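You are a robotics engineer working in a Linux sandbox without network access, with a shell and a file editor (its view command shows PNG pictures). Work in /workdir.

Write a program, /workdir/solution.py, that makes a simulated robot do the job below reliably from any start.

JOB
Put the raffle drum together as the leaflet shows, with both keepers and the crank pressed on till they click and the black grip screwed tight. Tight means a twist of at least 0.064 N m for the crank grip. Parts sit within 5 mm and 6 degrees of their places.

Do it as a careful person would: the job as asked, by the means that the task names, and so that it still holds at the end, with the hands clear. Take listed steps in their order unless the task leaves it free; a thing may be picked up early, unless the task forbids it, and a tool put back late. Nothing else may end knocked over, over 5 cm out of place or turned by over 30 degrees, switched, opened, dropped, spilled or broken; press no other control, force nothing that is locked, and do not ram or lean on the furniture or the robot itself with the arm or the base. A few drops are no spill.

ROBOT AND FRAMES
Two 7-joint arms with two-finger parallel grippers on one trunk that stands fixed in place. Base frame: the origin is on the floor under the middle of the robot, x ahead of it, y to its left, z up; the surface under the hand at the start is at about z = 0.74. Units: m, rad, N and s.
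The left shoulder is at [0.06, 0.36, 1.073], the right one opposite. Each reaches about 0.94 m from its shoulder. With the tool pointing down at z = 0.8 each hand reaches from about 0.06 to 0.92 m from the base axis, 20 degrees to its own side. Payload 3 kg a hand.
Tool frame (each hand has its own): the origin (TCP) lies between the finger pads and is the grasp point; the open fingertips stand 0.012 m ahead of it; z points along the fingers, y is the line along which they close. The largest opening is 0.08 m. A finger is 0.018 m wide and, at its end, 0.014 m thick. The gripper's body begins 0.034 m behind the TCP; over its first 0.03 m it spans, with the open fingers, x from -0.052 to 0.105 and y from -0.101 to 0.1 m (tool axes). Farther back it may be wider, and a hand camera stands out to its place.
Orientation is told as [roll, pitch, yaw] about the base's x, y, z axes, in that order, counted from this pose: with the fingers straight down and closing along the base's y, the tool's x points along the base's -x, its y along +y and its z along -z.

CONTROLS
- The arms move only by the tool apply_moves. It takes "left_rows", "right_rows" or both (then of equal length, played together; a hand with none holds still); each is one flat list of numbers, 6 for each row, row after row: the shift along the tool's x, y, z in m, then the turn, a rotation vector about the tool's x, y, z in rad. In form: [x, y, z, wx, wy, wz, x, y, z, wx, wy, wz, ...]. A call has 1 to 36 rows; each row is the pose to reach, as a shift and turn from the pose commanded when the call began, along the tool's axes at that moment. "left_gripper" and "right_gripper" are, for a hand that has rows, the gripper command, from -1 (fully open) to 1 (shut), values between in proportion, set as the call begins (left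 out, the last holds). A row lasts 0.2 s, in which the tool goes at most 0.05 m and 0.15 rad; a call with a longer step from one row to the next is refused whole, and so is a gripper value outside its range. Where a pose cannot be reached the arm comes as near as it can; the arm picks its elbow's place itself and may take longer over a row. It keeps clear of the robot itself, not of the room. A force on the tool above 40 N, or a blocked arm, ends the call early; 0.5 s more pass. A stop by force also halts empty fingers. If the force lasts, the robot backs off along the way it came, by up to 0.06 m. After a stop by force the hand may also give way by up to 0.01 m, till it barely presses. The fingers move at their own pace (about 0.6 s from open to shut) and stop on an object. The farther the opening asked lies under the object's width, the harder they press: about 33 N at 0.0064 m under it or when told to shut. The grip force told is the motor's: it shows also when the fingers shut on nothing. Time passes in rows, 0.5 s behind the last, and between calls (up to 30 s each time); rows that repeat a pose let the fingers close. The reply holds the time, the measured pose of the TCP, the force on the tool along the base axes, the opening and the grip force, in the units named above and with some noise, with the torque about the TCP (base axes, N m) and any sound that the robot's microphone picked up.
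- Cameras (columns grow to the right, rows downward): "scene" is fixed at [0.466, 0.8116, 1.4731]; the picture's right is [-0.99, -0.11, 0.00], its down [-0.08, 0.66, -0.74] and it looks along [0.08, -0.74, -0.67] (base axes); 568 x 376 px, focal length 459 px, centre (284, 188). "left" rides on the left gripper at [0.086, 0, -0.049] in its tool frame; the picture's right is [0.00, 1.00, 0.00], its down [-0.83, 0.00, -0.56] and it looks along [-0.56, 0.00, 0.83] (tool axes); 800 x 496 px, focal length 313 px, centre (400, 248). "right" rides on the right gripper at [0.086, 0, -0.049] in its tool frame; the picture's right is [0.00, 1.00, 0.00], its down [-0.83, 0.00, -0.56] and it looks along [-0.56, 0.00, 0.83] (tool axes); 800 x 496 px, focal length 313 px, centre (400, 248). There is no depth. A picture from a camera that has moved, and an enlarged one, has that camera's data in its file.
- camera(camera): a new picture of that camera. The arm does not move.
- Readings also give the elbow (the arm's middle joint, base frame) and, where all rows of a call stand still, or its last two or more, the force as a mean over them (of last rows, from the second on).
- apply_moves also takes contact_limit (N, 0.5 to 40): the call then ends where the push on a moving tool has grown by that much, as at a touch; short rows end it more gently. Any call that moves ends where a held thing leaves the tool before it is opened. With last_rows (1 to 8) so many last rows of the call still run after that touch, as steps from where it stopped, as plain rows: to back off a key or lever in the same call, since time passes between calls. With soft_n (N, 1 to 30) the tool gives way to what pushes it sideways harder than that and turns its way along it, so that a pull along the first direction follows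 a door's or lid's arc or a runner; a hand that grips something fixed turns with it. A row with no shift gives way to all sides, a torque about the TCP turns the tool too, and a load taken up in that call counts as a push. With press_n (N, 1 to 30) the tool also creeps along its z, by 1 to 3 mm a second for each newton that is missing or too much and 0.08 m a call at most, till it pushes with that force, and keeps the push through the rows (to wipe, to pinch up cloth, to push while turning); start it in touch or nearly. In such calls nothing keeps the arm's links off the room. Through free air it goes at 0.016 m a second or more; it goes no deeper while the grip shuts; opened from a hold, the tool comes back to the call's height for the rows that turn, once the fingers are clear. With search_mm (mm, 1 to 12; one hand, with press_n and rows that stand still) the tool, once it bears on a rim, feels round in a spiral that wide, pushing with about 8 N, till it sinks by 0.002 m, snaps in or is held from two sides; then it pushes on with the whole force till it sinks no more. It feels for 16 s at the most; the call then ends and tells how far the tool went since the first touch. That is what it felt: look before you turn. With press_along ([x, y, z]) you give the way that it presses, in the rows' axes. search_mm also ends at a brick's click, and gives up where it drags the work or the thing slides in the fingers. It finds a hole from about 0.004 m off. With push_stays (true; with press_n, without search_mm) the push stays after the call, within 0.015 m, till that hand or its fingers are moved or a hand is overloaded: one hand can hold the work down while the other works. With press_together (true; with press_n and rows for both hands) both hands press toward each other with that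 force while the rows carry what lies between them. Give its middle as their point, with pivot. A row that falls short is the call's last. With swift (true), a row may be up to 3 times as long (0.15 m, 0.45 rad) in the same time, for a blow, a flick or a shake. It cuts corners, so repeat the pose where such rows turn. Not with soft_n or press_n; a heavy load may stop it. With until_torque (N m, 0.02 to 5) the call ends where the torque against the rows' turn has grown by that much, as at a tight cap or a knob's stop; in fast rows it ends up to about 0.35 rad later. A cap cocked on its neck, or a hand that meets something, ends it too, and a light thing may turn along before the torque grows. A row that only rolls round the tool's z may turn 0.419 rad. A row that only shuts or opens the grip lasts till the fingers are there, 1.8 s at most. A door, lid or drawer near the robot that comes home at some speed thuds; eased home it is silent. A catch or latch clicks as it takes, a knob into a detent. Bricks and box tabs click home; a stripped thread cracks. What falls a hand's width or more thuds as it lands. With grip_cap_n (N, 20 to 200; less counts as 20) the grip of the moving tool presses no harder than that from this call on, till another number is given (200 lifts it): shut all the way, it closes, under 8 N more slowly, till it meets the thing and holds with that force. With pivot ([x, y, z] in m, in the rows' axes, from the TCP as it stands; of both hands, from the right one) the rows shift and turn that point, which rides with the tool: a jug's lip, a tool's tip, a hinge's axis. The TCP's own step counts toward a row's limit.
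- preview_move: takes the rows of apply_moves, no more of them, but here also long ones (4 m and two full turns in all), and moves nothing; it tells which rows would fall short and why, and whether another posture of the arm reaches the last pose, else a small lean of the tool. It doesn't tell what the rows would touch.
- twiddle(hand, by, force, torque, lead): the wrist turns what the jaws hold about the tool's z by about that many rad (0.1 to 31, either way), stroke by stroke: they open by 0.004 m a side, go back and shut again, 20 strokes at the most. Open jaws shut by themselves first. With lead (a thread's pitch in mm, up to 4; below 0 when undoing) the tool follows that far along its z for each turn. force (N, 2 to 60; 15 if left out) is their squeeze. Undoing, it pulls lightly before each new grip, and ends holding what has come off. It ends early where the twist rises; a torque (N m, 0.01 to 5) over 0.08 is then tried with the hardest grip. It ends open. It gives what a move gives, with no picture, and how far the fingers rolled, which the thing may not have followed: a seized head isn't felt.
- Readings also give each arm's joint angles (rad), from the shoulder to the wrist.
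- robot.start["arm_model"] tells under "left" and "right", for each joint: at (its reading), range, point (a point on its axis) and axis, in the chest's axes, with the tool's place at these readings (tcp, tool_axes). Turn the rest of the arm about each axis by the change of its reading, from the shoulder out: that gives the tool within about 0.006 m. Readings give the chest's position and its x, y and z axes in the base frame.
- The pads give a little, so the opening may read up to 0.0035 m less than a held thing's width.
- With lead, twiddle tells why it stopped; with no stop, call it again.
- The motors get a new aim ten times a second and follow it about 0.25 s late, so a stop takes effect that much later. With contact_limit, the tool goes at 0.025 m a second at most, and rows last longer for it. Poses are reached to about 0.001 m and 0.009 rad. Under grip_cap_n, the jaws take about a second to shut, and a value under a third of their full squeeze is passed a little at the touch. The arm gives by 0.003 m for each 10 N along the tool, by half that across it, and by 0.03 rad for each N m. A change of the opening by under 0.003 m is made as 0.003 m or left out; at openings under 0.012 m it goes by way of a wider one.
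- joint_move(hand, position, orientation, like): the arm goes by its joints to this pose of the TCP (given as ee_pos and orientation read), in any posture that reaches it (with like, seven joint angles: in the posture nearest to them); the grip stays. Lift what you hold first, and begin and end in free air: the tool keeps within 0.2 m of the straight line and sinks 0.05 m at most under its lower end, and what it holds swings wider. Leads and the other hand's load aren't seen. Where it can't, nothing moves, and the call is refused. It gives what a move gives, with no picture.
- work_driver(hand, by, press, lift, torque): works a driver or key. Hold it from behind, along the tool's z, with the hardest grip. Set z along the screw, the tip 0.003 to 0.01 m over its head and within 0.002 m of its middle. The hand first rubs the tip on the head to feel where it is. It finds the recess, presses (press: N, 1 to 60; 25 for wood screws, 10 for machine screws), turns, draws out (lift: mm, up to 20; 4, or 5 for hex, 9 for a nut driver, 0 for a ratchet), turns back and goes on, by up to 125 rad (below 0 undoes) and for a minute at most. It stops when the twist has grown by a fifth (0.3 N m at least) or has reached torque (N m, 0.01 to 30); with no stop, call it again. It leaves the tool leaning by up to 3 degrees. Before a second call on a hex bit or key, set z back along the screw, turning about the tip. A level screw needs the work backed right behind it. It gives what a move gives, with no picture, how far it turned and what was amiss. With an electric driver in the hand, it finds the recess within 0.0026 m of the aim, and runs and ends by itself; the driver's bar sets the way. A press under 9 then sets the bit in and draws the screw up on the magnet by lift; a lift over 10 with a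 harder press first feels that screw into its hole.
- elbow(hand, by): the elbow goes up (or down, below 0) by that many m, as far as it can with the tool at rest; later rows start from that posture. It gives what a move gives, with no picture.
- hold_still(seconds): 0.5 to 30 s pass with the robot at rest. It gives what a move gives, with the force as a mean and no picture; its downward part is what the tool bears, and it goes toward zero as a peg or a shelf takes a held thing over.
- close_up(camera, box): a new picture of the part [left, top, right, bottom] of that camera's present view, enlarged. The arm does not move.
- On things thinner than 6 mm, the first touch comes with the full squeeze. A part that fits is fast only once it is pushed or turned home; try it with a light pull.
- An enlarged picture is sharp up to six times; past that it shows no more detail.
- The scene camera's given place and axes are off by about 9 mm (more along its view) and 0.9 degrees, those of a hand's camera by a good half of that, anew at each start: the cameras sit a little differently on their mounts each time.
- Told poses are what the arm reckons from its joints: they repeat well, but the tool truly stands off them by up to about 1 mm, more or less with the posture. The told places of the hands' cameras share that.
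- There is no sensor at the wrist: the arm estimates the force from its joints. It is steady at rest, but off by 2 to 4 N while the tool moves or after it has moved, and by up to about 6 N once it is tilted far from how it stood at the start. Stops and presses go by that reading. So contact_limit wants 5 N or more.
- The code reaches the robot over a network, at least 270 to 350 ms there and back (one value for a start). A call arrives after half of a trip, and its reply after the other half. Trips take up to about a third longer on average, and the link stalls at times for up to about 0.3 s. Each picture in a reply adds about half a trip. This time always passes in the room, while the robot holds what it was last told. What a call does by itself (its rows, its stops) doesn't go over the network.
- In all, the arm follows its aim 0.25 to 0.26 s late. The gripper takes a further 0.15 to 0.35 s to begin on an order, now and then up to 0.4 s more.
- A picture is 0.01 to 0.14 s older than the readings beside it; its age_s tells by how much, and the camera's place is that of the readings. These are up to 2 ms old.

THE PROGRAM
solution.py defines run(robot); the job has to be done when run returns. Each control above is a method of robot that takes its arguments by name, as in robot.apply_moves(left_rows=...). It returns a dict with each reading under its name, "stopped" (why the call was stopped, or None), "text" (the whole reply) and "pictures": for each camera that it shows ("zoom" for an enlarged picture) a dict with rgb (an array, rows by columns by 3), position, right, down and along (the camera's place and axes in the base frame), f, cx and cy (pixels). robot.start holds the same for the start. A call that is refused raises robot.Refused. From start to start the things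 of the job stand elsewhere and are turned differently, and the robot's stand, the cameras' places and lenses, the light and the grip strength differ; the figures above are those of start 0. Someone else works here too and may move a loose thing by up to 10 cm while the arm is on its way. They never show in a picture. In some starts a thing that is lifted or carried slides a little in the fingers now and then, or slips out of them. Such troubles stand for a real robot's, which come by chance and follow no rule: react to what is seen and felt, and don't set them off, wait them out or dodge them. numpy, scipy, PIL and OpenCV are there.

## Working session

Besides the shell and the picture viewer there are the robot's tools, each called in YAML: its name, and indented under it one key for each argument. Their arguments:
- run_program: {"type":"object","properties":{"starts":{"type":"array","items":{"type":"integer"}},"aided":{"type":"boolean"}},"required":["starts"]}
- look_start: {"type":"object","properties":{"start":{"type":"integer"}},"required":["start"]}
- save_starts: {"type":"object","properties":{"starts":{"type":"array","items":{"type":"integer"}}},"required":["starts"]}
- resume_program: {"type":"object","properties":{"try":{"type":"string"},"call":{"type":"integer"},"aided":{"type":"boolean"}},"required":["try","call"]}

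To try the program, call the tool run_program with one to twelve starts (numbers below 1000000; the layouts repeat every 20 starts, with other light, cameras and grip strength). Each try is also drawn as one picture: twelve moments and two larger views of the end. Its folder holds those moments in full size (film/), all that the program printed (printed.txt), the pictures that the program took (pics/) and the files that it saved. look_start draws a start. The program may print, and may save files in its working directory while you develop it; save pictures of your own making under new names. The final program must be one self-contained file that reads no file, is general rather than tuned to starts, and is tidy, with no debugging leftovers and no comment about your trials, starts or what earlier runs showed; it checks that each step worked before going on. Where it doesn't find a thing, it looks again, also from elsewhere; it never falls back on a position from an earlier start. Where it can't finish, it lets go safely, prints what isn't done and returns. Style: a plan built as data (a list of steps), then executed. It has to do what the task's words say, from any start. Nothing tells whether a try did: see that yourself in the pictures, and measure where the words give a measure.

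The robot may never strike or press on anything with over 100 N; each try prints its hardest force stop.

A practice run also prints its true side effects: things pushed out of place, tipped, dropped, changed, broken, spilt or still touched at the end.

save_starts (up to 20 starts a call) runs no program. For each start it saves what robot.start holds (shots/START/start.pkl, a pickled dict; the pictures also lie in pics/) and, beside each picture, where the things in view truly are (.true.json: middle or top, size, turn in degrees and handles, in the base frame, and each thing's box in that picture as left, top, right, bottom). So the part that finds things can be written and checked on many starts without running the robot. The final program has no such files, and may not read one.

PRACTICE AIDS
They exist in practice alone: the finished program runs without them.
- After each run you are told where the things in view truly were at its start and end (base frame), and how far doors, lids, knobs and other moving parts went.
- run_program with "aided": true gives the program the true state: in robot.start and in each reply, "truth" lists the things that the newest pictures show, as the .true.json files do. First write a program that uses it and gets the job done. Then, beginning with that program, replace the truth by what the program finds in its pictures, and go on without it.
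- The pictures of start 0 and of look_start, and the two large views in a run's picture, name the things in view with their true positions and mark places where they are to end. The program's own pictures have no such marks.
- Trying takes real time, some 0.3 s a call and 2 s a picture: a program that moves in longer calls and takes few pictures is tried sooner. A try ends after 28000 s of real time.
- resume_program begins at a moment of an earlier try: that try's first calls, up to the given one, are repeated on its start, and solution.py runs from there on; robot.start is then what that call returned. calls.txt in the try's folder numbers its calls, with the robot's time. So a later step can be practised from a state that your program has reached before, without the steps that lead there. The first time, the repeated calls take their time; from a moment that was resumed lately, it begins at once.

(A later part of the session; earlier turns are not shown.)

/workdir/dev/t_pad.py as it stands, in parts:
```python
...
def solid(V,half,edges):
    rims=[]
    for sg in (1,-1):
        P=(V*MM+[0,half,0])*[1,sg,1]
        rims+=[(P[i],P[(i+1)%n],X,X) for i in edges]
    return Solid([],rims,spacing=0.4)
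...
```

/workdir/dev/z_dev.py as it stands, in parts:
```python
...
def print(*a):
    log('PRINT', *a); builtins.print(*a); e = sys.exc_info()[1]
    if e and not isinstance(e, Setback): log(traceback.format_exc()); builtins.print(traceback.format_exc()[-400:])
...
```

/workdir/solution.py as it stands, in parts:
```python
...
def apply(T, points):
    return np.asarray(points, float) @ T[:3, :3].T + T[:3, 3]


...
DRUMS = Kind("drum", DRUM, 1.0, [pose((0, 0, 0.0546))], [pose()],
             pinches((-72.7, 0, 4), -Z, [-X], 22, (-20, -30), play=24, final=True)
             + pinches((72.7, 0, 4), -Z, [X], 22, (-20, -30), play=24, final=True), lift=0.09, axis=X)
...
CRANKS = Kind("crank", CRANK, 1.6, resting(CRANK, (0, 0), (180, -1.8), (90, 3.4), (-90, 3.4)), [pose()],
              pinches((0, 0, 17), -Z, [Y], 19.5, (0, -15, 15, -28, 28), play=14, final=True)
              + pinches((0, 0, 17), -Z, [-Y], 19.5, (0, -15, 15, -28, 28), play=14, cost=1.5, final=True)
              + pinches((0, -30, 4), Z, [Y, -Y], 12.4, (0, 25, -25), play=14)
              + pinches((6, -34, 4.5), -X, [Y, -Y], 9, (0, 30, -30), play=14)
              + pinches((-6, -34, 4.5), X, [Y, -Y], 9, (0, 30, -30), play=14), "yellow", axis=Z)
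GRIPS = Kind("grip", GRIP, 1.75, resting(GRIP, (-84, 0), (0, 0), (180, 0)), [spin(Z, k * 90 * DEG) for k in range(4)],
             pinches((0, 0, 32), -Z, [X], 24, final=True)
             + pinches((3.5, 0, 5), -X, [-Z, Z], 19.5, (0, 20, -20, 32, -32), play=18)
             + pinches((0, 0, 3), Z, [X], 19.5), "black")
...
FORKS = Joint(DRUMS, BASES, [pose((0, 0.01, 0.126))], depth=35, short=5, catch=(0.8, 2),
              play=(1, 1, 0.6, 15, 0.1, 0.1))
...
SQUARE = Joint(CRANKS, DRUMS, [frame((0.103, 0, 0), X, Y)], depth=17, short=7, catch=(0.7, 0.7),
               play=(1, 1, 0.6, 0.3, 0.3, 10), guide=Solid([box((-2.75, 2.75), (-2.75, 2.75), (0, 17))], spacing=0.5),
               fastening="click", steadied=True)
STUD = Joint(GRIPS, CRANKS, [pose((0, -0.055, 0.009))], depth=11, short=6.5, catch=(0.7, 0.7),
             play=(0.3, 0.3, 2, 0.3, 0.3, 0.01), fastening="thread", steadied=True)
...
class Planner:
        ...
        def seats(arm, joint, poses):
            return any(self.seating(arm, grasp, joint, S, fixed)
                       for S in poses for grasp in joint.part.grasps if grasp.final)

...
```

run_program:
  starts: [332,333,334,335,336,337,338,339,341,342,345,351]
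  aided: false

```text
start 332: the program ran to its end; ended at 1051 s after 519 calls; force stops 0; side effects: none; picture: runs/043_start332/film.png
truly, at the start (base frame, m): raffle base middle [0.512, -0.037, 0.753], turned -87.0 degrees; forked post middle [0.48, -0.237, 0.746], turned -16.0 degrees; forked post middle [0.657, -0.285, 0.746], turned 16.0 degrees; ticket drum middle [0.582, 0.186, 0.795], turned 173.0 degrees; raffle sign middle [0.371, -0.067, 0.768], turned -92.0 degrees; brass keeper middle [0.629, 0.052, 0.748], turned 112.0 degrees; brass keeper middle [0.426, 0.142, 0.748], turned 98.0 degrees; drum crank middle [0.459, -0.345, 0.75], turned -75.0 degrees; crank grip middle [0.386, -0.384, 0.752], turned -114.0 degrees; leaflet middle [0.833, 0.067, 0.873], turned -86.0 degrees; number card middle [0.488, 0.401, 0.754], turned -89.0 degrees; heading card middle [0.595, 0.435, 0.754], turned -89.0 degrees; card rest middle [0.529, 0.435, 0.746], turned -90.0 degrees; number card middle [0.406, 0.401, 0.754], turned -92.0 degrees; sign rest middle [0.371, -0.067, 0.747], turned -92.0 degrees; number card middle [0.488, 0.469, 0.754], turned -88.0 degrees
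truly, at the end (base frame, m): raffle base middle [0.512, -0.035, 0.753], turned -87.0 degrees; forked post middle [0.517, 0.058, 0.818], turned -88.0 degrees; forked post middle [0.527, -0.127, 0.818], turned 93.0 degrees; ticket drum middle [0.523, -0.042, 0.866], turned 3.0 degrees; raffle sign middle [0.454, -0.038, 0.78], turned -87.0 degrees; brass keeper middle [0.527, -0.127, 0.887], turned -88.0 degrees; brass keeper middle [0.517, 0.058, 0.887], turned 92.0 degrees; drum crank middle [0.529, -0.147, 0.839], turned 3.0 degrees; crank grip middle [0.53, -0.166, 0.811], turned 3.0 degrees; number card middle [0.406, 0.469, 0.754], turned -90.0 degrees; number card middle [0.406, 0.401, 0.754], turned -92.0 degrees; number card middle [0.488, 0.469, 0.754], turned -88.0 degrees; number card middle [0.488, 0.401, 0.754], turned -89.0 degrees; card rest middle [0.529, 0.435, 0.746], turned -90.0 degrees; heading card middle [0.595, 0.435, 0.754], turned -89.0 degrees; hymn board middle [0.545, 0.66, 0.754], turned -90.0 degrees
Setback while trying to lay the drum in the forks: the drum isn't where it was.
Setback while trying to let the crank hang down: found no way to turn the crank.
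The raffle drum is put together.

start 333: the program ran to its end; ended at 948 s after 474 calls; force stops 0; side effects: none; picture: runs/043_start333/film.png
truly, at the start (base frame, m): raffle base middle [0.571, 0.062, 0.753], turned -92.0 degrees; forked post middle [0.598, -0.12, 0.746], turned -11.0 degrees; forked post middle [0.632, -0.224, 0.746], turned 16.0 degrees; ticket drum middle [0.603, 0.28, 0.795], turned -174.0 degrees; raffle sign middle [0.435, 0.075, 0.768], turned -67.0 degrees; brass keeper middle [0.727, 0.057, 0.748], turned -54.0 degrees; brass keeper middle [0.426, 0.353, 0.748], turned 43.0 degrees; drum crank middle [0.423, -0.08, 0.75], turned -62.0 degrees; crank grip middle [0.5, -0.247, 0.752], turned -151.0 degrees; sign rest middle [0.435, 0.075, 0.747], turned -67.0 degrees; number card middle [0.538, 0.501, 0.754], turned -89.0 degrees; number card middle [0.456, 0.501, 0.754], turned -92.0 degrees; leaflet middle [0.918, 0.003, 0.873], turned -79.0 degrees
truly, at the end (base frame, m): raffle base middle [0.572, 0.062, 0.753], turned -92.0 degrees; forked post middle [0.584, 0.153, 0.818], turned -91.0 degrees; forked post middle [0.579, -0.031, 0.818], turned 88.0 degrees; ticket drum middle [0.581, 0.052, 0.866], turned 1.0 degrees; raffle sign middle [0.514, 0.063, 0.78], turned -92.0 degrees; brass keeper middle [0.584, 0.154, 0.887], turned 88.0 degrees; brass keeper middle [0.579, -0.031, 0.887], turned 88.0 degrees; drum crank middle [0.579, -0.053, 0.839], turned 3.0 degrees; crank grip middle [0.579, -0.072, 0.811], turned -1.0 degrees; number card middle [0.456, 0.501, 0.754], turned -92.0 degrees; number card middle [0.456, 0.569, 0.754], turned -90.0 degrees; number card middle [0.538, 0.501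, 0.754], turned -89.0 degrees; number card middle [0.538, 0.569, 0.754], turned -88.0 degrees; card rest middle [0.579, 0.535, 0.746], turned -90.0 degrees
The raffle drum is put together.

start 334: the program ran to its end; ended at 1134 s after 547 calls; force stops 0; side effects: none; picture: runs/043_start334/film.png
truly, at the start (base frame, m): raffle base middle [0.631, 0.12, 0.753], turned 21.0 degrees; forked post middle [0.698, -0.087, 0.746], turned 9.0 degrees; forked post middle [0.547, -0.202, 0.746], turned -6.0 degrees; ticket drum middle [0.664, 0.347, 0.795], turned 167.0 degrees; raffle sign middle [0.429, 0.194, 0.768], turned -89.0 degrees; brass keeper middle [0.476, 0.312, 0.748], turned 177.0 degrees; brass keeper middle [0.433, 0.065, 0.748], turned -157.0 degrees; drum crank middle [0.502, -0.107, 0.75], turned -165.0 degrees; crank grip middle [0.415, -0.219, 0.752], turned 179.0 degrees; sign rest middle [0.429, 0.194, 0.747], turned -89.0 degrees; leaflet middle [0.928, 0.014, 0.873], turned -88.0 degrees; number card middle [0.538, 0.551, 0.754], turned -89.0 degrees
truly, at the end (base frame, m): raffle base middle [0.591, 0.126, 0.753], turned 65.0 degrees; forked post middle [0.621, 0.214, 0.818], turned -115.0 degrees; forked post middle [0.543, 0.047, 0.818], turned -115.0 degrees; ticket drum middle [0.586, 0.139, 0.866], turned 156.0 degrees; raffle sign middle [0.644, 0.102, 0.78], turned -115.0 degrees; brass keeper middle [0.543, 0.047, 0.887], turned 66.0 degrees; brass keeper middle [0.621, 0.214, 0.887], turned 65.0 degrees; drum crank middle [0.63, 0.234, 0.839], turned 157.0 degrees; crank grip middle [0.638, 0.252, 0.811], turned -25.0 degrees; number card middle [0.456, 0.551, 0.754], turned -92.0 degrees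; number card middle [0.456, 0.619, 0.754], turned -90.0 degrees; number card middle [0.538, 0.551, 0.754], turned -89.0 degrees; number card middle [0.538, 0.619, 0.754], turned -88.0 degrees; card rest middle [0.579, 0.585, 0.746], turned -90.0 degrees
Setback while trying to stand both posts in the base: the post isn't where it was.
The raffle drum is put together.

start 335: the program ran to its end; ended at 1112 s after 541 calls; force stops 0; side effects: none; picture: runs/043_start335/film.png
truly, at the start (base frame, m): raffle base middle [0.679, 0.019, 0.753], turned 165.0 degrees; forked post middle [0.74, -0.147, 0.746], turned -2.0 degrees; forked post middle [0.778, -0.281, 0.746], turned 19.0 degrees; ticket drum middle [0.619, 0.261, 0.795], turned 168.0 degrees; raffle sign middle [0.484, -0.08, 0.768], turned -109.0 degrees; brass keeper middle [0.452, 0.04, 0.748], turned -141.0 degrees; brass keeper middle [0.442, 0.198, 0.748], turned -97.0 degrees; drum crank middle [0.617, -0.299, 0.75], turned 39.0 degrees; crank grip middle [0.555, -0.161, 0.752], turned -153.0 degrees; sign rest middle [0.484, -0.08, 0.747], turned -109.0 degrees; number card middle [0.588, 0.451, 0.754], turned -89.0 degrees; leaflet middle [0.985, -0.031, 0.873], turned -88.0 degrees; heading card middle [0.695, 0.485, 0.754], turned -89.0 degrees; card rest middle [0.629, 0.485, 0.746], turned -90.0 degrees; number card middle [0.506, 0.451, 0.754], turned -92.0 degrees; number card middle [0.588, 0.519, 0.754], turned -88.0 degrees
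truly, at the end (base frame, m): raffle base middle [0.682, 0.021, 0.753], turned 139.0 degrees; forked post middle [0.605, 0.074, 0.818], turned 139.0 degrees; forked post middle [0.745, -0.047, 0.818], turned 139.0 degrees; ticket drum middle [0.669, 0.018, 0.866], turned -127.0 degrees; raffle sign middle [0.719, 0.066, 0.78], turned 139.0 degrees; brass keeper middle [0.605, 0.074, 0.887], turned -41.0 degrees; brass keeper middle [0.745, -0.047, 0.887], turned 139.0 degrees; drum crank middle [0.589, 0.087, 0.839], turned -122.0 degrees; crank grip middle [0.575, 0.1, 0.811], turned -131.0 degrees; number card middle [0.506, 0.519, 0.754], turned -90.0 degrees; number card middle [0.506, 0.451, 0.754], turned -92.0 degrees; number card middle [0.588, 0.519, 0.754], turned -88.0 degrees; number card middle [0.588, 0.451, 0.754], turned -89.0 degrees
Setback while trying to screw the grip tight: found no way to move the right arm.
The raffle drum is put together.

start 336: the program ran to its end; ended at 1092 s after 546 calls; force stops 0; side effects: none; picture: runs/043_start336/film.png
truly, at the start (base frame, m): raffle base middle [0.557, -0.015, 0.753], turned -65.0 degrees; forked post middle [0.533, -0.207, 0.746], turned 1.0 degrees; forked post middle [0.578, -0.31, 0.746], turned 10.0 degrees; ticket drum middle [0.451, 0.221, 0.795], turned 179.0 degrees; raffle sign middle [0.36, -0.052, 0.768], turned -93.0 degrees; brass keeper middle [0.384, 0.341, 0.748], turned -170.0 degrees; brass keeper middle [0.385, 0.062, 0.748], turned -119.0 degrees; drum crank middle [0.374, -0.235, 0.75], turned -17.0 degrees; crank grip middle [0.374, -0.151, 0.752], turned -167.0 degrees; sign rest middle [0.36, -0.052, 0.747], turned -93.0 degrees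; number card middle [0.438, 0.451, 0.754], turned -89.0 degrees; leaflet middle [0.816, -0.013, 0.873], turned -95.0 degrees; heading card middle [0.545, 0.485, 0.754], turned -89.0 degrees; card rest middle [0.479, 0.485, 0.746], turned -90.0 degrees
truly, at the end (base frame, m): raffle base middle [0.565, -0.017, 0.753], turned -80.0 degrees; forked post middle [0.59, -0.106, 0.818], turned -81.0 degrees; forked post middle [0.56, 0.076, 0.818], turned 99.0 degrees; ticket drum middle [0.577, -0.023, 0.866], turned 32.0 degrees; raffle sign middle [0.508, -0.026, 0.78], turned -80.0 degrees; brass keeper middle [0.56, 0.076, 0.887], turned 99.0 degrees; brass keeper middle [0.59, -0.106, 0.887], turned -81.0 degrees; drum crank middle [0.594, -0.127, 0.839], turned 12.0 degrees; crank grip middle [0.597, -0.146, 0.811], turned 10.0 degrees; number card middle [0.356, 0.519, 0.754], turned -90.0 degrees; number card middle [0.356, 0.451, 0.754], turned -92.0 degrees; number card middle [0.438, 0.519, 0.754], turned -88.0 degrees; number card middle [0.438, 0.451, 0.754], turned -89.0 degrees; card rest middle [0.479, 0.485, 0.746], turned -90.0 degrees; heading card middle [0.545, 0.485, 0.754], turned -89.0 degrees
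Setback while trying to set the sign in its slot: the sign slipped out of the fingers.
The raffle drum is put together.

start 337: the program ran to its end; ended at 1467 s after 695 calls; force stops 0; side effects: none; picture: runs/043_start337/film.png
truly, at the start (base frame, m): raffle base middle [0.524, 0.119, 0.753], turned -85.0 degrees; forked post middle [0.553, -0.063, 0.746], turned 4.0 degrees; forked post middle [0.531, -0.159, 0.746], turned 12.0 degrees; ticket drum middle [0.575, 0.406, 0.795], turned 179.0 degrees; raffle sign middle [0.333, 0.194, 0.768], turned -82.0 degrees; brass keeper middle [0.309, 0.433, 0.748], turned 167.0 degrees; brass keeper middle [0.404, 0.308, 0.748], turned -98.0 degrees; drum crank middle [0.303, 0.036, 0.75], turned -84.0 degrees; crank grip middle [0.388, -0.006, 0.752], turned 44.0 degrees; sign rest middle [0.333, 0.194, 0.747], turned -82.0 degrees; leaflet middle [0.785, 0.081, 0.873], turned -84.0 degrees
truly, at the end (base frame, m): raffle base middle [0.469, 0.203, 0.753], turned -83.0 degrees; forked post middle [0.468, 0.297, 0.819], turned 97.0 degrees; forked post middle [0.49, 0.113, 0.818], turned 97.0 degrees; ticket drum middle [0.48, 0.199, 0.866], turned 30.0 degrees; raffle sign middle [0.412, 0.196, 0.78], turned -83.0 degrees; brass keeper middle [0.49, 0.113, 0.887], turned -84.0 degrees; brass keeper middle [0.468, 0.298, 0.887], turned -84.0 degrees; drum crank middle [0.492, 0.095, 0.839], turned 32.0 degrees; crank grip middle [0.495, 0.076, 0.811], turned 5.0 degrees; number card middle [0.356, 0.601, 0.754], turned -92.0 degrees; number card middle [0.438, 0.601, 0.754], turned -89.0 degrees; number card middle [0.356, 0.669, 0.754], turned -90.0 degrees; number card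 middle [0.438, 0.669, 0.754], turned -88.0 degrees; card rest middle [0.479, 0.635, 0.746], turned -90.0 degrees; heading card middle [0.545, 0.635, 0.754], turned -89.0 degrees
Setback while trying to stand both posts in the base: the post slipped out of the fingers.
Setback while trying to start the grip on the crank's stud: the grip slipped out of the fingers.
The raffle drum is put together.

start 338: the program ran to its end; ended at 1045 s after 506 calls; force stops 0; side effects: none; picture: runs/043_start338/film.png
truly, at the start (base frame, m): raffle base middle [0.506, 0.145, 0.753], turned -87.0 degrees; forked post middle [0.523, -0.042, 0.746], turned 11.0 degrees; forked post middle [0.612, -0.161, 0.746], turned 7.0 degrees; ticket drum middle [0.579, 0.385, 0.795], turned -169.0 degrees; raffle sign middle [0.369, 0.14, 0.768], turned -86.0 degrees; brass keeper middle [0.377, 0.374, 0.748], turned 172.0 degrees; brass keeper middle [0.675, 0.188, 0.748], turned -19.0 degrees; drum crank middle [0.423, -0.139, 0.75], turned -110.0 degrees; crank grip middle [0.367, 0.01, 0.752], turned -148.0 degrees; sign rest middle [0.369, 0.14, 0.747], turned -86.0 degrees; leaflet middle [0.854, 0.025, 0.873], turned -94.0 degrees; number card middle [0.488, 0.601, 0.754], turned -89.0 degrees; card rest middle [0.529, 0.635, 0.746], turned -90.0 degrees; heading card middle [0.595, 0.635, 0.754], turned -89.0 degrees
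truly, at the end (base frame, m): raffle base middle [0.506, 0.145, 0.753], turned -87.0 degrees; forked post middle [0.521, 0.054, 0.818], turned -87.0 degrees; forked post middle [0.511, 0.237, 0.818], turned 93.0 degrees; ticket drum middle [0.517, 0.138, 0.866], turned 5.0 degrees; raffle sign middle [0.448, 0.142, 0.78], turned -87.0 degrees; brass keeper middle [0.511, 0.238, 0.887], turned -87.0 degrees; brass keeper middle [0.521, 0.054, 0.887], turned -87.0 degrees; drum crank middle [0.522, 0.033, 0.839], turned 5.0 degrees; crank grip middle [0.523, 0.014, 0.811], turned 3.0 degrees; number card middle [0.406, 0.601, 0.754], turned -92.0 degrees; number card middle [0.488, 0.601, 0.754], turned -89.0 degrees; number card middle [0.406, 0.669, 0.754], turned -90.0 degrees; number card middle [0.488, 0.669, 0.754], turned -88.0 degrees; card rest middle [0.529, 0.635, 0.746], turned -90.0 degrees
Setback while trying to start the grip on the crank's stud: the grip was held amiss and has been put down.
The raffle drum is put together.

start 339: the program ran to its end; ended at 1023 s after 489 calls; force stops 0; side effects: none; picture: runs/043_start339/film.png
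truly, at the start (base frame, m): raffle base middle [0.683, 0.063, 0.753], turned -91.0 degrees; forked post middle [0.799, -0.129, 0.746], turned -1.0 degrees; forked post middle [0.804, -0.219, 0.746], turned -1.0 degrees; ticket drum middle [0.708, 0.305, 0.795], turned -179.0 degrees; raffle sign middle [0.549, -0.004, 0.768], turned -79.0 degrees; brass keeper middle [0.517, -0.13, 0.748], turned 33.0 degrees; brass keeper middle [0.522, 0.372, 0.748], turned 165.0 degrees; drum crank middle [0.587, -0.144, 0.75], turned 27.0 degrees; crank grip middle [0.67, -0.265, 0.752], turned -91.0 degrees; number card middle [0.556, 0.501, 0.754], turned -92.0 degrees; sign rest middle [0.549, -0.004, 0.747], turned -79.0 degrees; number card middle [0.638, 0.501, 0.754], turned -89.0 degrees; number card middle [0.556, 0.569, 0.754], turned -90.0 degrees; card rest middle [0.679, 0.535, 0.746], turned -90.0 degrees; number card middle [0.638, 0.569, 0.754], turned -88.0 degrees; heading card middle [0.745, 0.535, 0.754], turned -89.0 degrees
truly, at the end (base frame, m): raffle base middle [0.683, 0.065, 0.753], turned -91.0 degrees; forked post middle [0.696, 0.157, 0.818], turned -91.0 degrees; forked post middle [0.691, -0.027, 0.818], turned -91.0 degrees; ticket drum middle [0.693, 0.056, 0.866], turned 177.0 degrees; raffle sign middle [0.625, 0.066, 0.78], turned -91.0 degrees; brass keeper middle [0.696, 0.157, 0.887], turned 88.0 degrees; brass keeper middle [0.691, -0.027, 0.887], turned 88.0 degrees; drum crank middle [0.691, -0.049, 0.839], turned 170.0 degrees; crank grip middle [0.69, -0.068, 0.811], turned -1.0 degrees; number card middle [0.556, 0.501, 0.754], turned -92.0 degrees; number card middle [0.556, 0.569, 0.754], turned -90.0 degrees
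Setback while trying to press the crank on till it clicks: the crank isn't where it was.
The raffle drum is put together.

start 341: the program ran to its end; ended at 1321 s after 635 calls; force stops 0; side effects: none; picture: runs/043_start341/film.png
truly, at the start (base frame, m): raffle base middle [0.518, 0.022, 0.753], turned -90.0 degrees; forked post middle [0.576, -0.153, 0.746], turned 2.0 degrees; forked post middle [0.675, -0.262, 0.746], turned 6.0 degrees; ticket drum middle [0.546, 0.296, 0.795], turned 177.0 degrees; raffle sign middle [0.364, -0.052, 0.768], turned -78.0 degrees; brass keeper middle [0.388, 0.351, 0.748], turned -74.0 degrees; brass keeper middle [0.405, 0.166, 0.748], turned 127.0 degrees; drum crank middle [0.371, 0.095, 0.75], turned 144.0 degrees; crank grip middle [0.534, -0.241, 0.752], turned -127.0 degrees; leaflet middle [0.841, 0.03, 0.873], turned -94.0 degrees; sign rest middle [0.364, -0.052, 0.747], turned -78.0 degrees; heading card middle [0.595, 0.535, 0.754], turned -89.0 degrees
truly, at the end (base frame, m): raffle base middle [0.519, 0.026, 0.753], turned -90.0 degrees; forked post middle [0.528, -0.067, 0.818], turned -90.0 degrees; forked post middle [0.529, 0.118, 0.818], turned -90.0 degrees; ticket drum middle [0.529, 0.016, 0.866], turned 179.0 degrees; raffle sign middle [0.461, 0.026, 0.78], turned -90.0 degrees; brass keeper middle [0.529, 0.118, 0.887], turned -90.0 degrees; brass keeper middle [0.528, -0.067, 0.887], turned -90.0 degrees; drum crank middle [0.529, -0.089, 0.839], turned 4.0 degrees; crank grip middle [0.529, -0.108, 0.811], turned 0.0 degrees; number card middle [0.488, 0.501, 0.754], turned -89.0 degrees; card rest middle [0.529, 0.535, 0.746], turned -90.0 degrees;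 heading card middle [0.595, 0.535, 0.754], turned -89.0 degrees
Setback while trying to stand both posts in the base: the post isn't where it was.
Setback while trying to press both keepers on till they click: the left arm was stopped: stopped in row 5 (left hand): the held thing left the tool; the commanded pose is now the measured one.
Setback while trying to find the parts: the keeper slipped out of the fingers.
The raffle drum is put together.

start 342: the program ran to its end; ended at 1250 s after 628 calls; force stops 0; side effects: none; picture: runs/043_start342/film.png
truly, at the start (base frame, m): raffle base middle [0.66, 0.047, 0.753], turned 82.0 degrees; forked post middle [0.749, -0.143, 0.746], turned 11.0 degrees; forked post middle [0.708, -0.24, 0.746], turned 7.0 degrees; ticket drum middle [0.679, 0.278, 0.795], turned 177.0 degrees; raffle sign middle [0.51, 0.015, 0.768], turned -105.0 degrees; brass keeper middle [0.442, 0.177, 0.748], turned 73.0 degrees; brass keeper middle [0.586, 0.387, 0.748], turned -153.0 degrees; drum crank middle [0.599, -0.149, 0.75], turned -48.0 degrees; crank grip middle [0.457, -0.115, 0.752], turned 16.0 degrees; sign rest middle [0.51, 0.015, 0.747], turned -105.0 degrees; number card middle [0.588, 0.501, 0.754], turned -89.0 degrees; number card middle [0.506, 0.501, 0.754], turned -92.0 degrees; heading card middle [0.695, 0.535, 0.754], turned -89.0 degrees; card rest middle [0.629, 0.535, 0.746], turned -90.0 degrees
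truly, at the end (base frame, m): raffle base middle [0.66, 0.047, 0.753], turned 82.0 degrees; forked post middle [0.663, 0.14, 0.818], turned -98.0 degrees; forked post middle [0.638, -0.043, 0.818], turned -98.0 degrees; ticket drum middle [0.651, 0.055, 0.866], turned -8.0 degrees; raffle sign middle [0.718, 0.039, 0.78], turned -98.0 degrees; brass keeper middle [0.663, 0.14, 0.887], turned 82.0 degrees; brass keeper middle [0.638, -0.043, 0.887], turned -98.0 degrees; drum crank middle [0.667, 0.159, 0.839], turned -8.0 degrees; crank grip middle [0.671, 0.178, 0.811], turned 172.0 degrees; number card middle [0.506, 0.501, 0.754], turned -92.0 degrees; number card middle [0.506, 0.569, 0.754], turned -90.0 degrees; number card middle [0.588, 0.501, 0.754], turned -89.0 degrees; number card middle [0.588, 0.569, 0.754], turned -88.0 degrees
Setback while trying to stand both posts in the base: the right arm was stopped: stopped in row 5 (right hand): the held thing left the tool; the commanded pose is now the measured one.
Setback while trying to find the parts: the post slipped out of the fingers.
Setback while trying to stand both posts in the base: the right arm was stopped: stopped in row 5 (right hand): the held thing left the tool; the commanded pose is now the measured one.
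Setback while trying to find the parts: the post slipped out of the fingers.
Setback while trying to stand both posts in the base: the right arm was stopped: stopped in row 5 (right hand): the held thing left the tool; the commanded pose is now the measured one.
Setback while trying to find the parts: the post slipped out of the fingers.
The raffle drum is put together.

start 345: the program ran to its end; ended at 1784 s after 844 calls; force stops 0; side effects: none; picture: runs/043_start345/film.png
truly, at the start (base frame, m): raffle base middle [0.58, -0.018, 0.753], turned 3.0 degrees; forked post middle [0.595, -0.195, 0.746], turned 13.0 degrees; forked post middle [0.639, -0.292, 0.746], turned -5.0 degrees; ticket drum middle [0.631, 0.237, 0.795], turned -157.0 degrees; raffle sign middle [0.399, 0.037, 0.768], turned -95.0 degrees; brass keeper middle [0.37, 0.317, 0.748], turned -32.0 degrees; brass keeper middle [0.389, 0.184, 0.748], turned 130.0 degrees; drum crank middle [0.438, -0.164, 0.75], turned 146.0 degrees; crank grip middle [0.453, -0.242, 0.752], turned -156.0 degrees; leaflet middle [0.877, 0.054, 0.873], turned -89.0 degrees
truly, at the end (base frame, m): raffle base middle [0.544, -0.014, 0.753], turned 61.0 degrees; forked post middle [0.49, -0.09, 0.819], turned -119.0 degrees; forked post middle [0.581, 0.072, 0.819], turned -119.0 degrees; ticket drum middle [0.541, 0.0, 0.866], turned -52.0 degrees; raffle sign middle [0.595, -0.042, 0.78], turned 61.0 degrees; brass keeper middle [0.49, -0.09, 0.887], turned -119.0 degrees; brass keeper middle [0.581, 0.072, 0.887], turned 61.0 degrees; drum crank middle [0.593, 0.092, 0.839], turned -35.0 degrees; crank grip middle [0.602, 0.108, 0.811], turned 151.0 degrees; number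 card middle [0.406, 0.519, 0.754], turned -90.0 degrees; number card middle [0.406, 0.451, 0.754], turned -92.0 degrees; number card middle [0.488, 0.519, 0.754], turned -88.0 degrees; number card middle [0.488, 0.451, 0.754], turned -89.0 degrees; card rest middle [0.529, 0.485, 0.746], turned -90.0 degrees; heading card middle [0.595, 0.485, 0.754], turned -89.0 degrees
Setback while trying to press both keepers on till they click: the keeper slipped out of the fingers.
Setback while trying to press both keepers on till they click: the right arm was stopped: stopped (right hand): the held thing left the tool; the commanded pose is now the measured one.
Setback while trying to find the parts: the keeper slipped out of the fingers.
Setback while trying to press both keepers on till they click: the keeper slipped out of the fingers.
Setback while trying to press both keepers on till they click: the left arm was stopped: stopped in row 5 (left hand): the held thing left the tool; the commanded pose is now the measured one.
Setback while trying to find the parts: the keeper slipped out of the fingers.
The raffle drum is put together.

start 351: the program ran to its end; ended at 980 s after 471 calls; force stops 0; side effects: none; picture: runs/043_start351/film.png
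truly, at the start (base frame, m): raffle base middle [0.613, 0.057, 0.753], turned -93.0 degrees; forked post middle [0.662, -0.129, 0.746], turned 9.0 degrees; forked post middle [0.705, -0.263, 0.746], turned -2.0 degrees; ticket drum middle [0.643, 0.301, 0.795], turned -173.0 degrees; raffle sign middle [0.467, 0.104, 0.768], turned -74.0 degrees; brass keeper middle [0.57, 0.418, 0.748], turned 95.0 degrees; brass keeper middle [0.485, 0.203, 0.748], turned -119.0 degrees; drum crank middle [0.767, 0.036, 0.75], turned 57.0 degrees; crank grip middle [0.505, -0.222, 0.752], turned -75.0 degrees; sign rest middle [0.467, 0.104, 0.747], turned -74.0 degrees; number card middle [0.588, 0.501, 0.754], turned -89.0 degrees; number card middle [0.506, 0.501, 0.754], turned -92.0 degrees; heading card middle [0.695, 0.535, 0.754], turned -89.0 degrees; card rest middle [0.629, 0.535, 0.746], turned -90.0 degrees; number card middle [0.588, 0.569, 0.754], turned -88.0 degrees; leaflet middle [0.948, -0.038, 0.873], turned -82.0 degrees
truly, at the end (base frame, m): raffle base middle [0.613, 0.057, 0.753], turned -93.0 degrees; forked post middle [0.629, 0.148, 0.818], turned 87.0 degrees; forked post middle [0.618, -0.035, 0.818], turned 86.0 degrees; ticket drum middle [0.623, 0.048, 0.866], turned 176.0 degrees; raffle sign middle [0.555, 0.06, 0.78], turned -93.0 degrees; brass keeper middle [0.618, -0.035, 0.887], turned 86.0 degrees; brass keeper middle [0.629, 0.148, 0.887], turned -94.0 degrees; drum crank middle [0.616, -0.057, 0.839], turned 176.0 degrees; crank grip middle [0.614, -0.076, 0.811], turned 177.0 degrees; number card middle [0.506, 0.501, 0.754], turned -92.0 degrees; number card middle [0.506, 0.569, 0.754], turned -90.0 degrees; number card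 middle [0.588, 0.501, 0.754], turned -89.0 degrees; number card middle [0.588, 0.569, 0.754], turned -88.0 degrees
The raffle drum is put together.
```

```bash
cd /workdir; cmp solution.py runs/043_start351/solution.py && echo "solution.py is the file that ran"; mkdir -p dev/bak43; cp dev/m[0-9]_*.py dev/bak43/; cp solution.py dev/bak43/solution_final.py
python3 - <<'E'
import numpy as np
# true end places from the run's reply: base x y yaw; posts x y yaw; drum; sign x y yaw; keepers x y yaw; crank; grip
D={332:"512 -35 -87;517 58 -88;527 -127 93;523 -42;454 -38 -87;527 -127 -88;517 58 92;529 -147;530 -166",
333:"572 62 -92;584 153 -91;579 -31 88;581 52;514 63 -92;584 154 88;579 -31 88;579 -53;579 -72",
334:"591 126 65;621 214 -115;543 47 -115;586 139;644 102 -115;543 47 66;621 214 65;630 234;638 252",
335:"682 21 139;605 74 139;745 -47 139;669 18;719 66 139;605 74 -41;745 -47 139;589 87;575 100",
336:"565 -17 -80;590 -106 -81;560 76 99;577 -23;508 -26 -80;560 76 99;590 -106 -81;594 -127;597 -146",
337:"469 203 -83;468 297 97;490 113 97;480 199;412 196 -83;490 113 -84;468 298 -84;492 95;495 76",
338:"506 145 -87;521 54 -87;511 237 93;517 138;448 142 -87;511 238 -87;521 54 -87;522 33;523 14",
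339:"683 65 -91;696 157 -91;691 -27 -91;693 56;625 66 -91;696 157 88;691 -27 88;691 -49;690 -68",
341:"519 26 -90;528 -67 -90;529 118 -90;529 16;461 26 -90;529 118 -90;528 -67 -90;529 -89;529 -108",
342:"660 47 82;663 140 -98;638 -43 -98;651 55;718 39 -98;663 140 82;638 -43 -98;667 159;671 178",
345:"544 -14 61;490 -90 -119;581 72 -119;541 0;595 -42 61;490 -90 -119;581 72 61;593 92;602 108",
351:"613 57 -93;629 148 87;618 -35 86;623 48;555 60 -93;618 -35 86;629 148 -94;616 -57;614 -76"}
for s,t in D.items():
    b,*P=[np.array(p.split(),float) for p in t.split(';')]; a=np.radians(b[2]); R=np.array([[np.cos(a),np.sin(a)],[-np.sin(a),np.cos(a)]])
    L=[R@(p[:2]-b[:2]) for p in P]
    pk=max(np.hypot(abs(L[i][0])-92,L[i][1]-10) for i in (0,1,4,5)); sg=np.hypot(L[3][0],L[3][1]+58)
    yaw=max(abs((p[2]-b[2]+90)%180-90) for p in P if len(p)>2)
    print(s,'posts/keepers off %.1f, sign off %.1f mm, turn %.0f deg; drum'%(pk,sg,yaw),L[2].round(1),'crank',L[6].round(1),'grip',L[7].round(1),'crank swing %.1f deg'%np.degrees((L[7][1]-10)/55))
E
echo slips; grep -c "slipped out" runs/043_*/printed.txt | tr '\n' ' '; echo; grep -hi "hardest\|force" runs/043_*/printed.txt | sort | uniq -c
python3 - <<'E'
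import cv2,glob,numpy as np
ims=[]
for d in sorted(glob.glob('/workdir/runs/043_*')):
    F=sorted(glob.glob(d+'/pics/*zoom.png'),key=lambda f:int(f.split('/')[-1].split('_')[0]))
    left=d[-3:] in ('334','335','342','345')
    im=cv2.resize(cv2.imread(F[-4 if left else -2])[::-1,::-1],(500,310)); cv2.putText(im,d[-3:],(5,25),0,0.8,(255,255,0),2); ims.append(im)
cv2.imwrite('/workdir/pics/end043.png',np.vstack([np.hstack(ims[i:i+3]) for i in range(0,12,3)]))
E
```

```text
solution.py is the file that ran
332 posts/keepers off 0.7, sign off 0.1 mm, turn 1 deg; drum [ 7.6 10.6] crank [112.7  11.1] grip [131.8  11.1] crank swing 1.2 deg
333 posts/keepers off 1.3, sign off 1.0 mm, turn 1 deg; drum [9.7 9.3] crank [114.7  11. ] grip [133.7  11.7] crank swing 1.7 deg
334 posts/keepers off 0.4, sign off 0.7 mm, turn 1 deg; drum [ 9.7 10. ] crank [114.4  10.3] grip [134.1  10.7] crank swing 0.7 deg
335 posts/keepers off 1.0, sign off 1.6 mm, turn 0 deg; drum [ 7.8 10.8] crank [113.5  11.2] grip [132.6  10.6] crank swing 0.6 deg
336 posts/keepers off 1.3, sign off 1.1 mm, turn 1 deg; drum [ 8.  10.8] crank [113.4   9.5] grip [132.6   9.1] crank swing -0.9 deg
337 posts/keepers off 2.5, sign off 0.6 mm, turn 1 deg; drum [ 5.3 10.4] crank [110.    9.7] grip [129.2  10.3] crank swing 0.3 deg
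338 posts/keepers off 0.6, sign off 0.1 mm, turn 0 deg; drum [ 7.6 10.6] crank [112.7  10.1] grip [131.7  10.1] crank swing 0.1 deg
339 posts/keepers off 1.4, sign off 0.0 mm, turn 1 deg; drum [ 8.8 10.2] crank [113.8  10. ] grip [132.9   9.3] crank swing -0.7 deg
341 posts/keepers off 1.4, sign off 0.0 mm, turn 0 deg; drum [10. 10.] crank [115.  10.] grip [134.  10.] crank swing -0.0 deg
342 posts/keepers off 0.8, sign off 0.6 mm, turn 0 deg; drum [ 6.7 10. ] crank [111.9   8.7] grip [131.3   7.3] crank swing -2.8 deg
345 posts/keepers off 1.3, sign off 0.3 mm, turn 0 deg; drum [10.8  9.4] crank [116.5   8.5] grip [134.8   8.4] crank swing -1.6 deg
351 posts/keepers off 1.2, sign off 0.1 mm, turn 1 deg; drum [ 8.5 10.5] crank [113.7   9. ] grip [132.8   8. ] crank swing -2.1 deg
slips
runs/043_start332/printed.txt:0 runs/043_start333/printed.txt:0 runs/043_start334/printed.txt:0 runs/043_start335/printed.txt:0 runs/043_start336/printed.txt:1 runs/043_start337/printed.txt:2 runs/043_start338/printed.txt:0 runs/043_start339/printed.txt:0 runs/043_start341/printed.txt:1 runs/043_start342/printed.txt:3 runs/043_start345/printed.txt:4 runs/043_start351/printed.txt:0 
```

View /workdir/pics/end043.png

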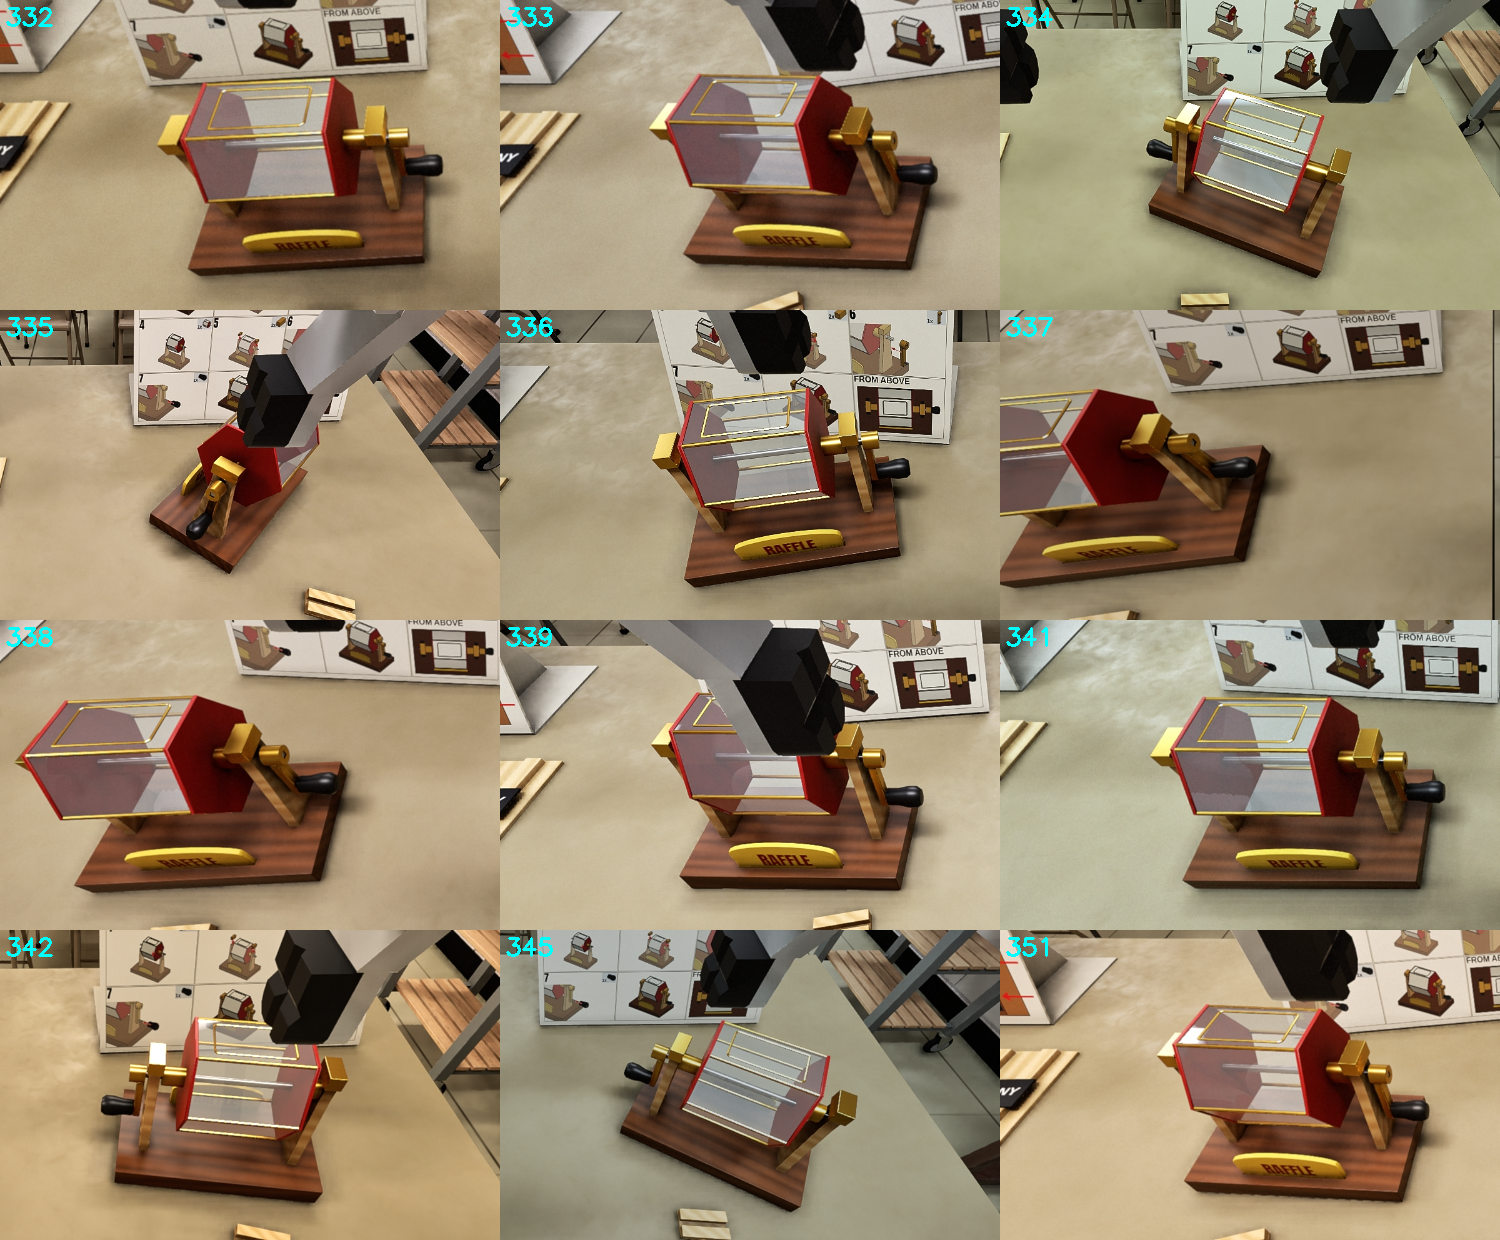

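```bash
cd /workdir; python3 - <<'E'
from solution import *
d=FORKS.seats[0]; c=d@SQUARE.seats[0]; g=c@STUD.seats[0]
for n,T,k in (('drum',d,DRUMS),('crank',c,CRANKS),('grip',g,GRIPS)): print(n,(apply(T,k.solid.centre)*1000).round(1))
E
awk 'length>120' solution.py | wc -l; grep -nE "\bopen\(|truth|pickle|imread|imwrite|sleep" solution.py; sed -n 1,23p solution.py
```

```text
drum [  8.4  10.  126. ]
crank [113.   10.   99.1]
grip [131.8  10.   71. ]
0
"""Puts the raffle drum together with two arms.

The parts are found, and every step is checked, by fitting drawings of the parts to the hand cameras'
pictures. The job itself is the list PLAN at the end of this file.
"""
import copy
import heapq
import itertools
from collections import Counter
from dataclasses import dataclass, field, replace
from functools import cache, cached_property, partial

import cv2
import numpy as np
from scipy.sparse import coo_matrix
from scipy.sparse.csgraph import dijkstra
from scipy.spatial import ConvexHull
from scipy.spatial.transform import Rotation

MM = 0.001
DEG = np.pi / 180
X, Y, Z = np.eye(3)
```

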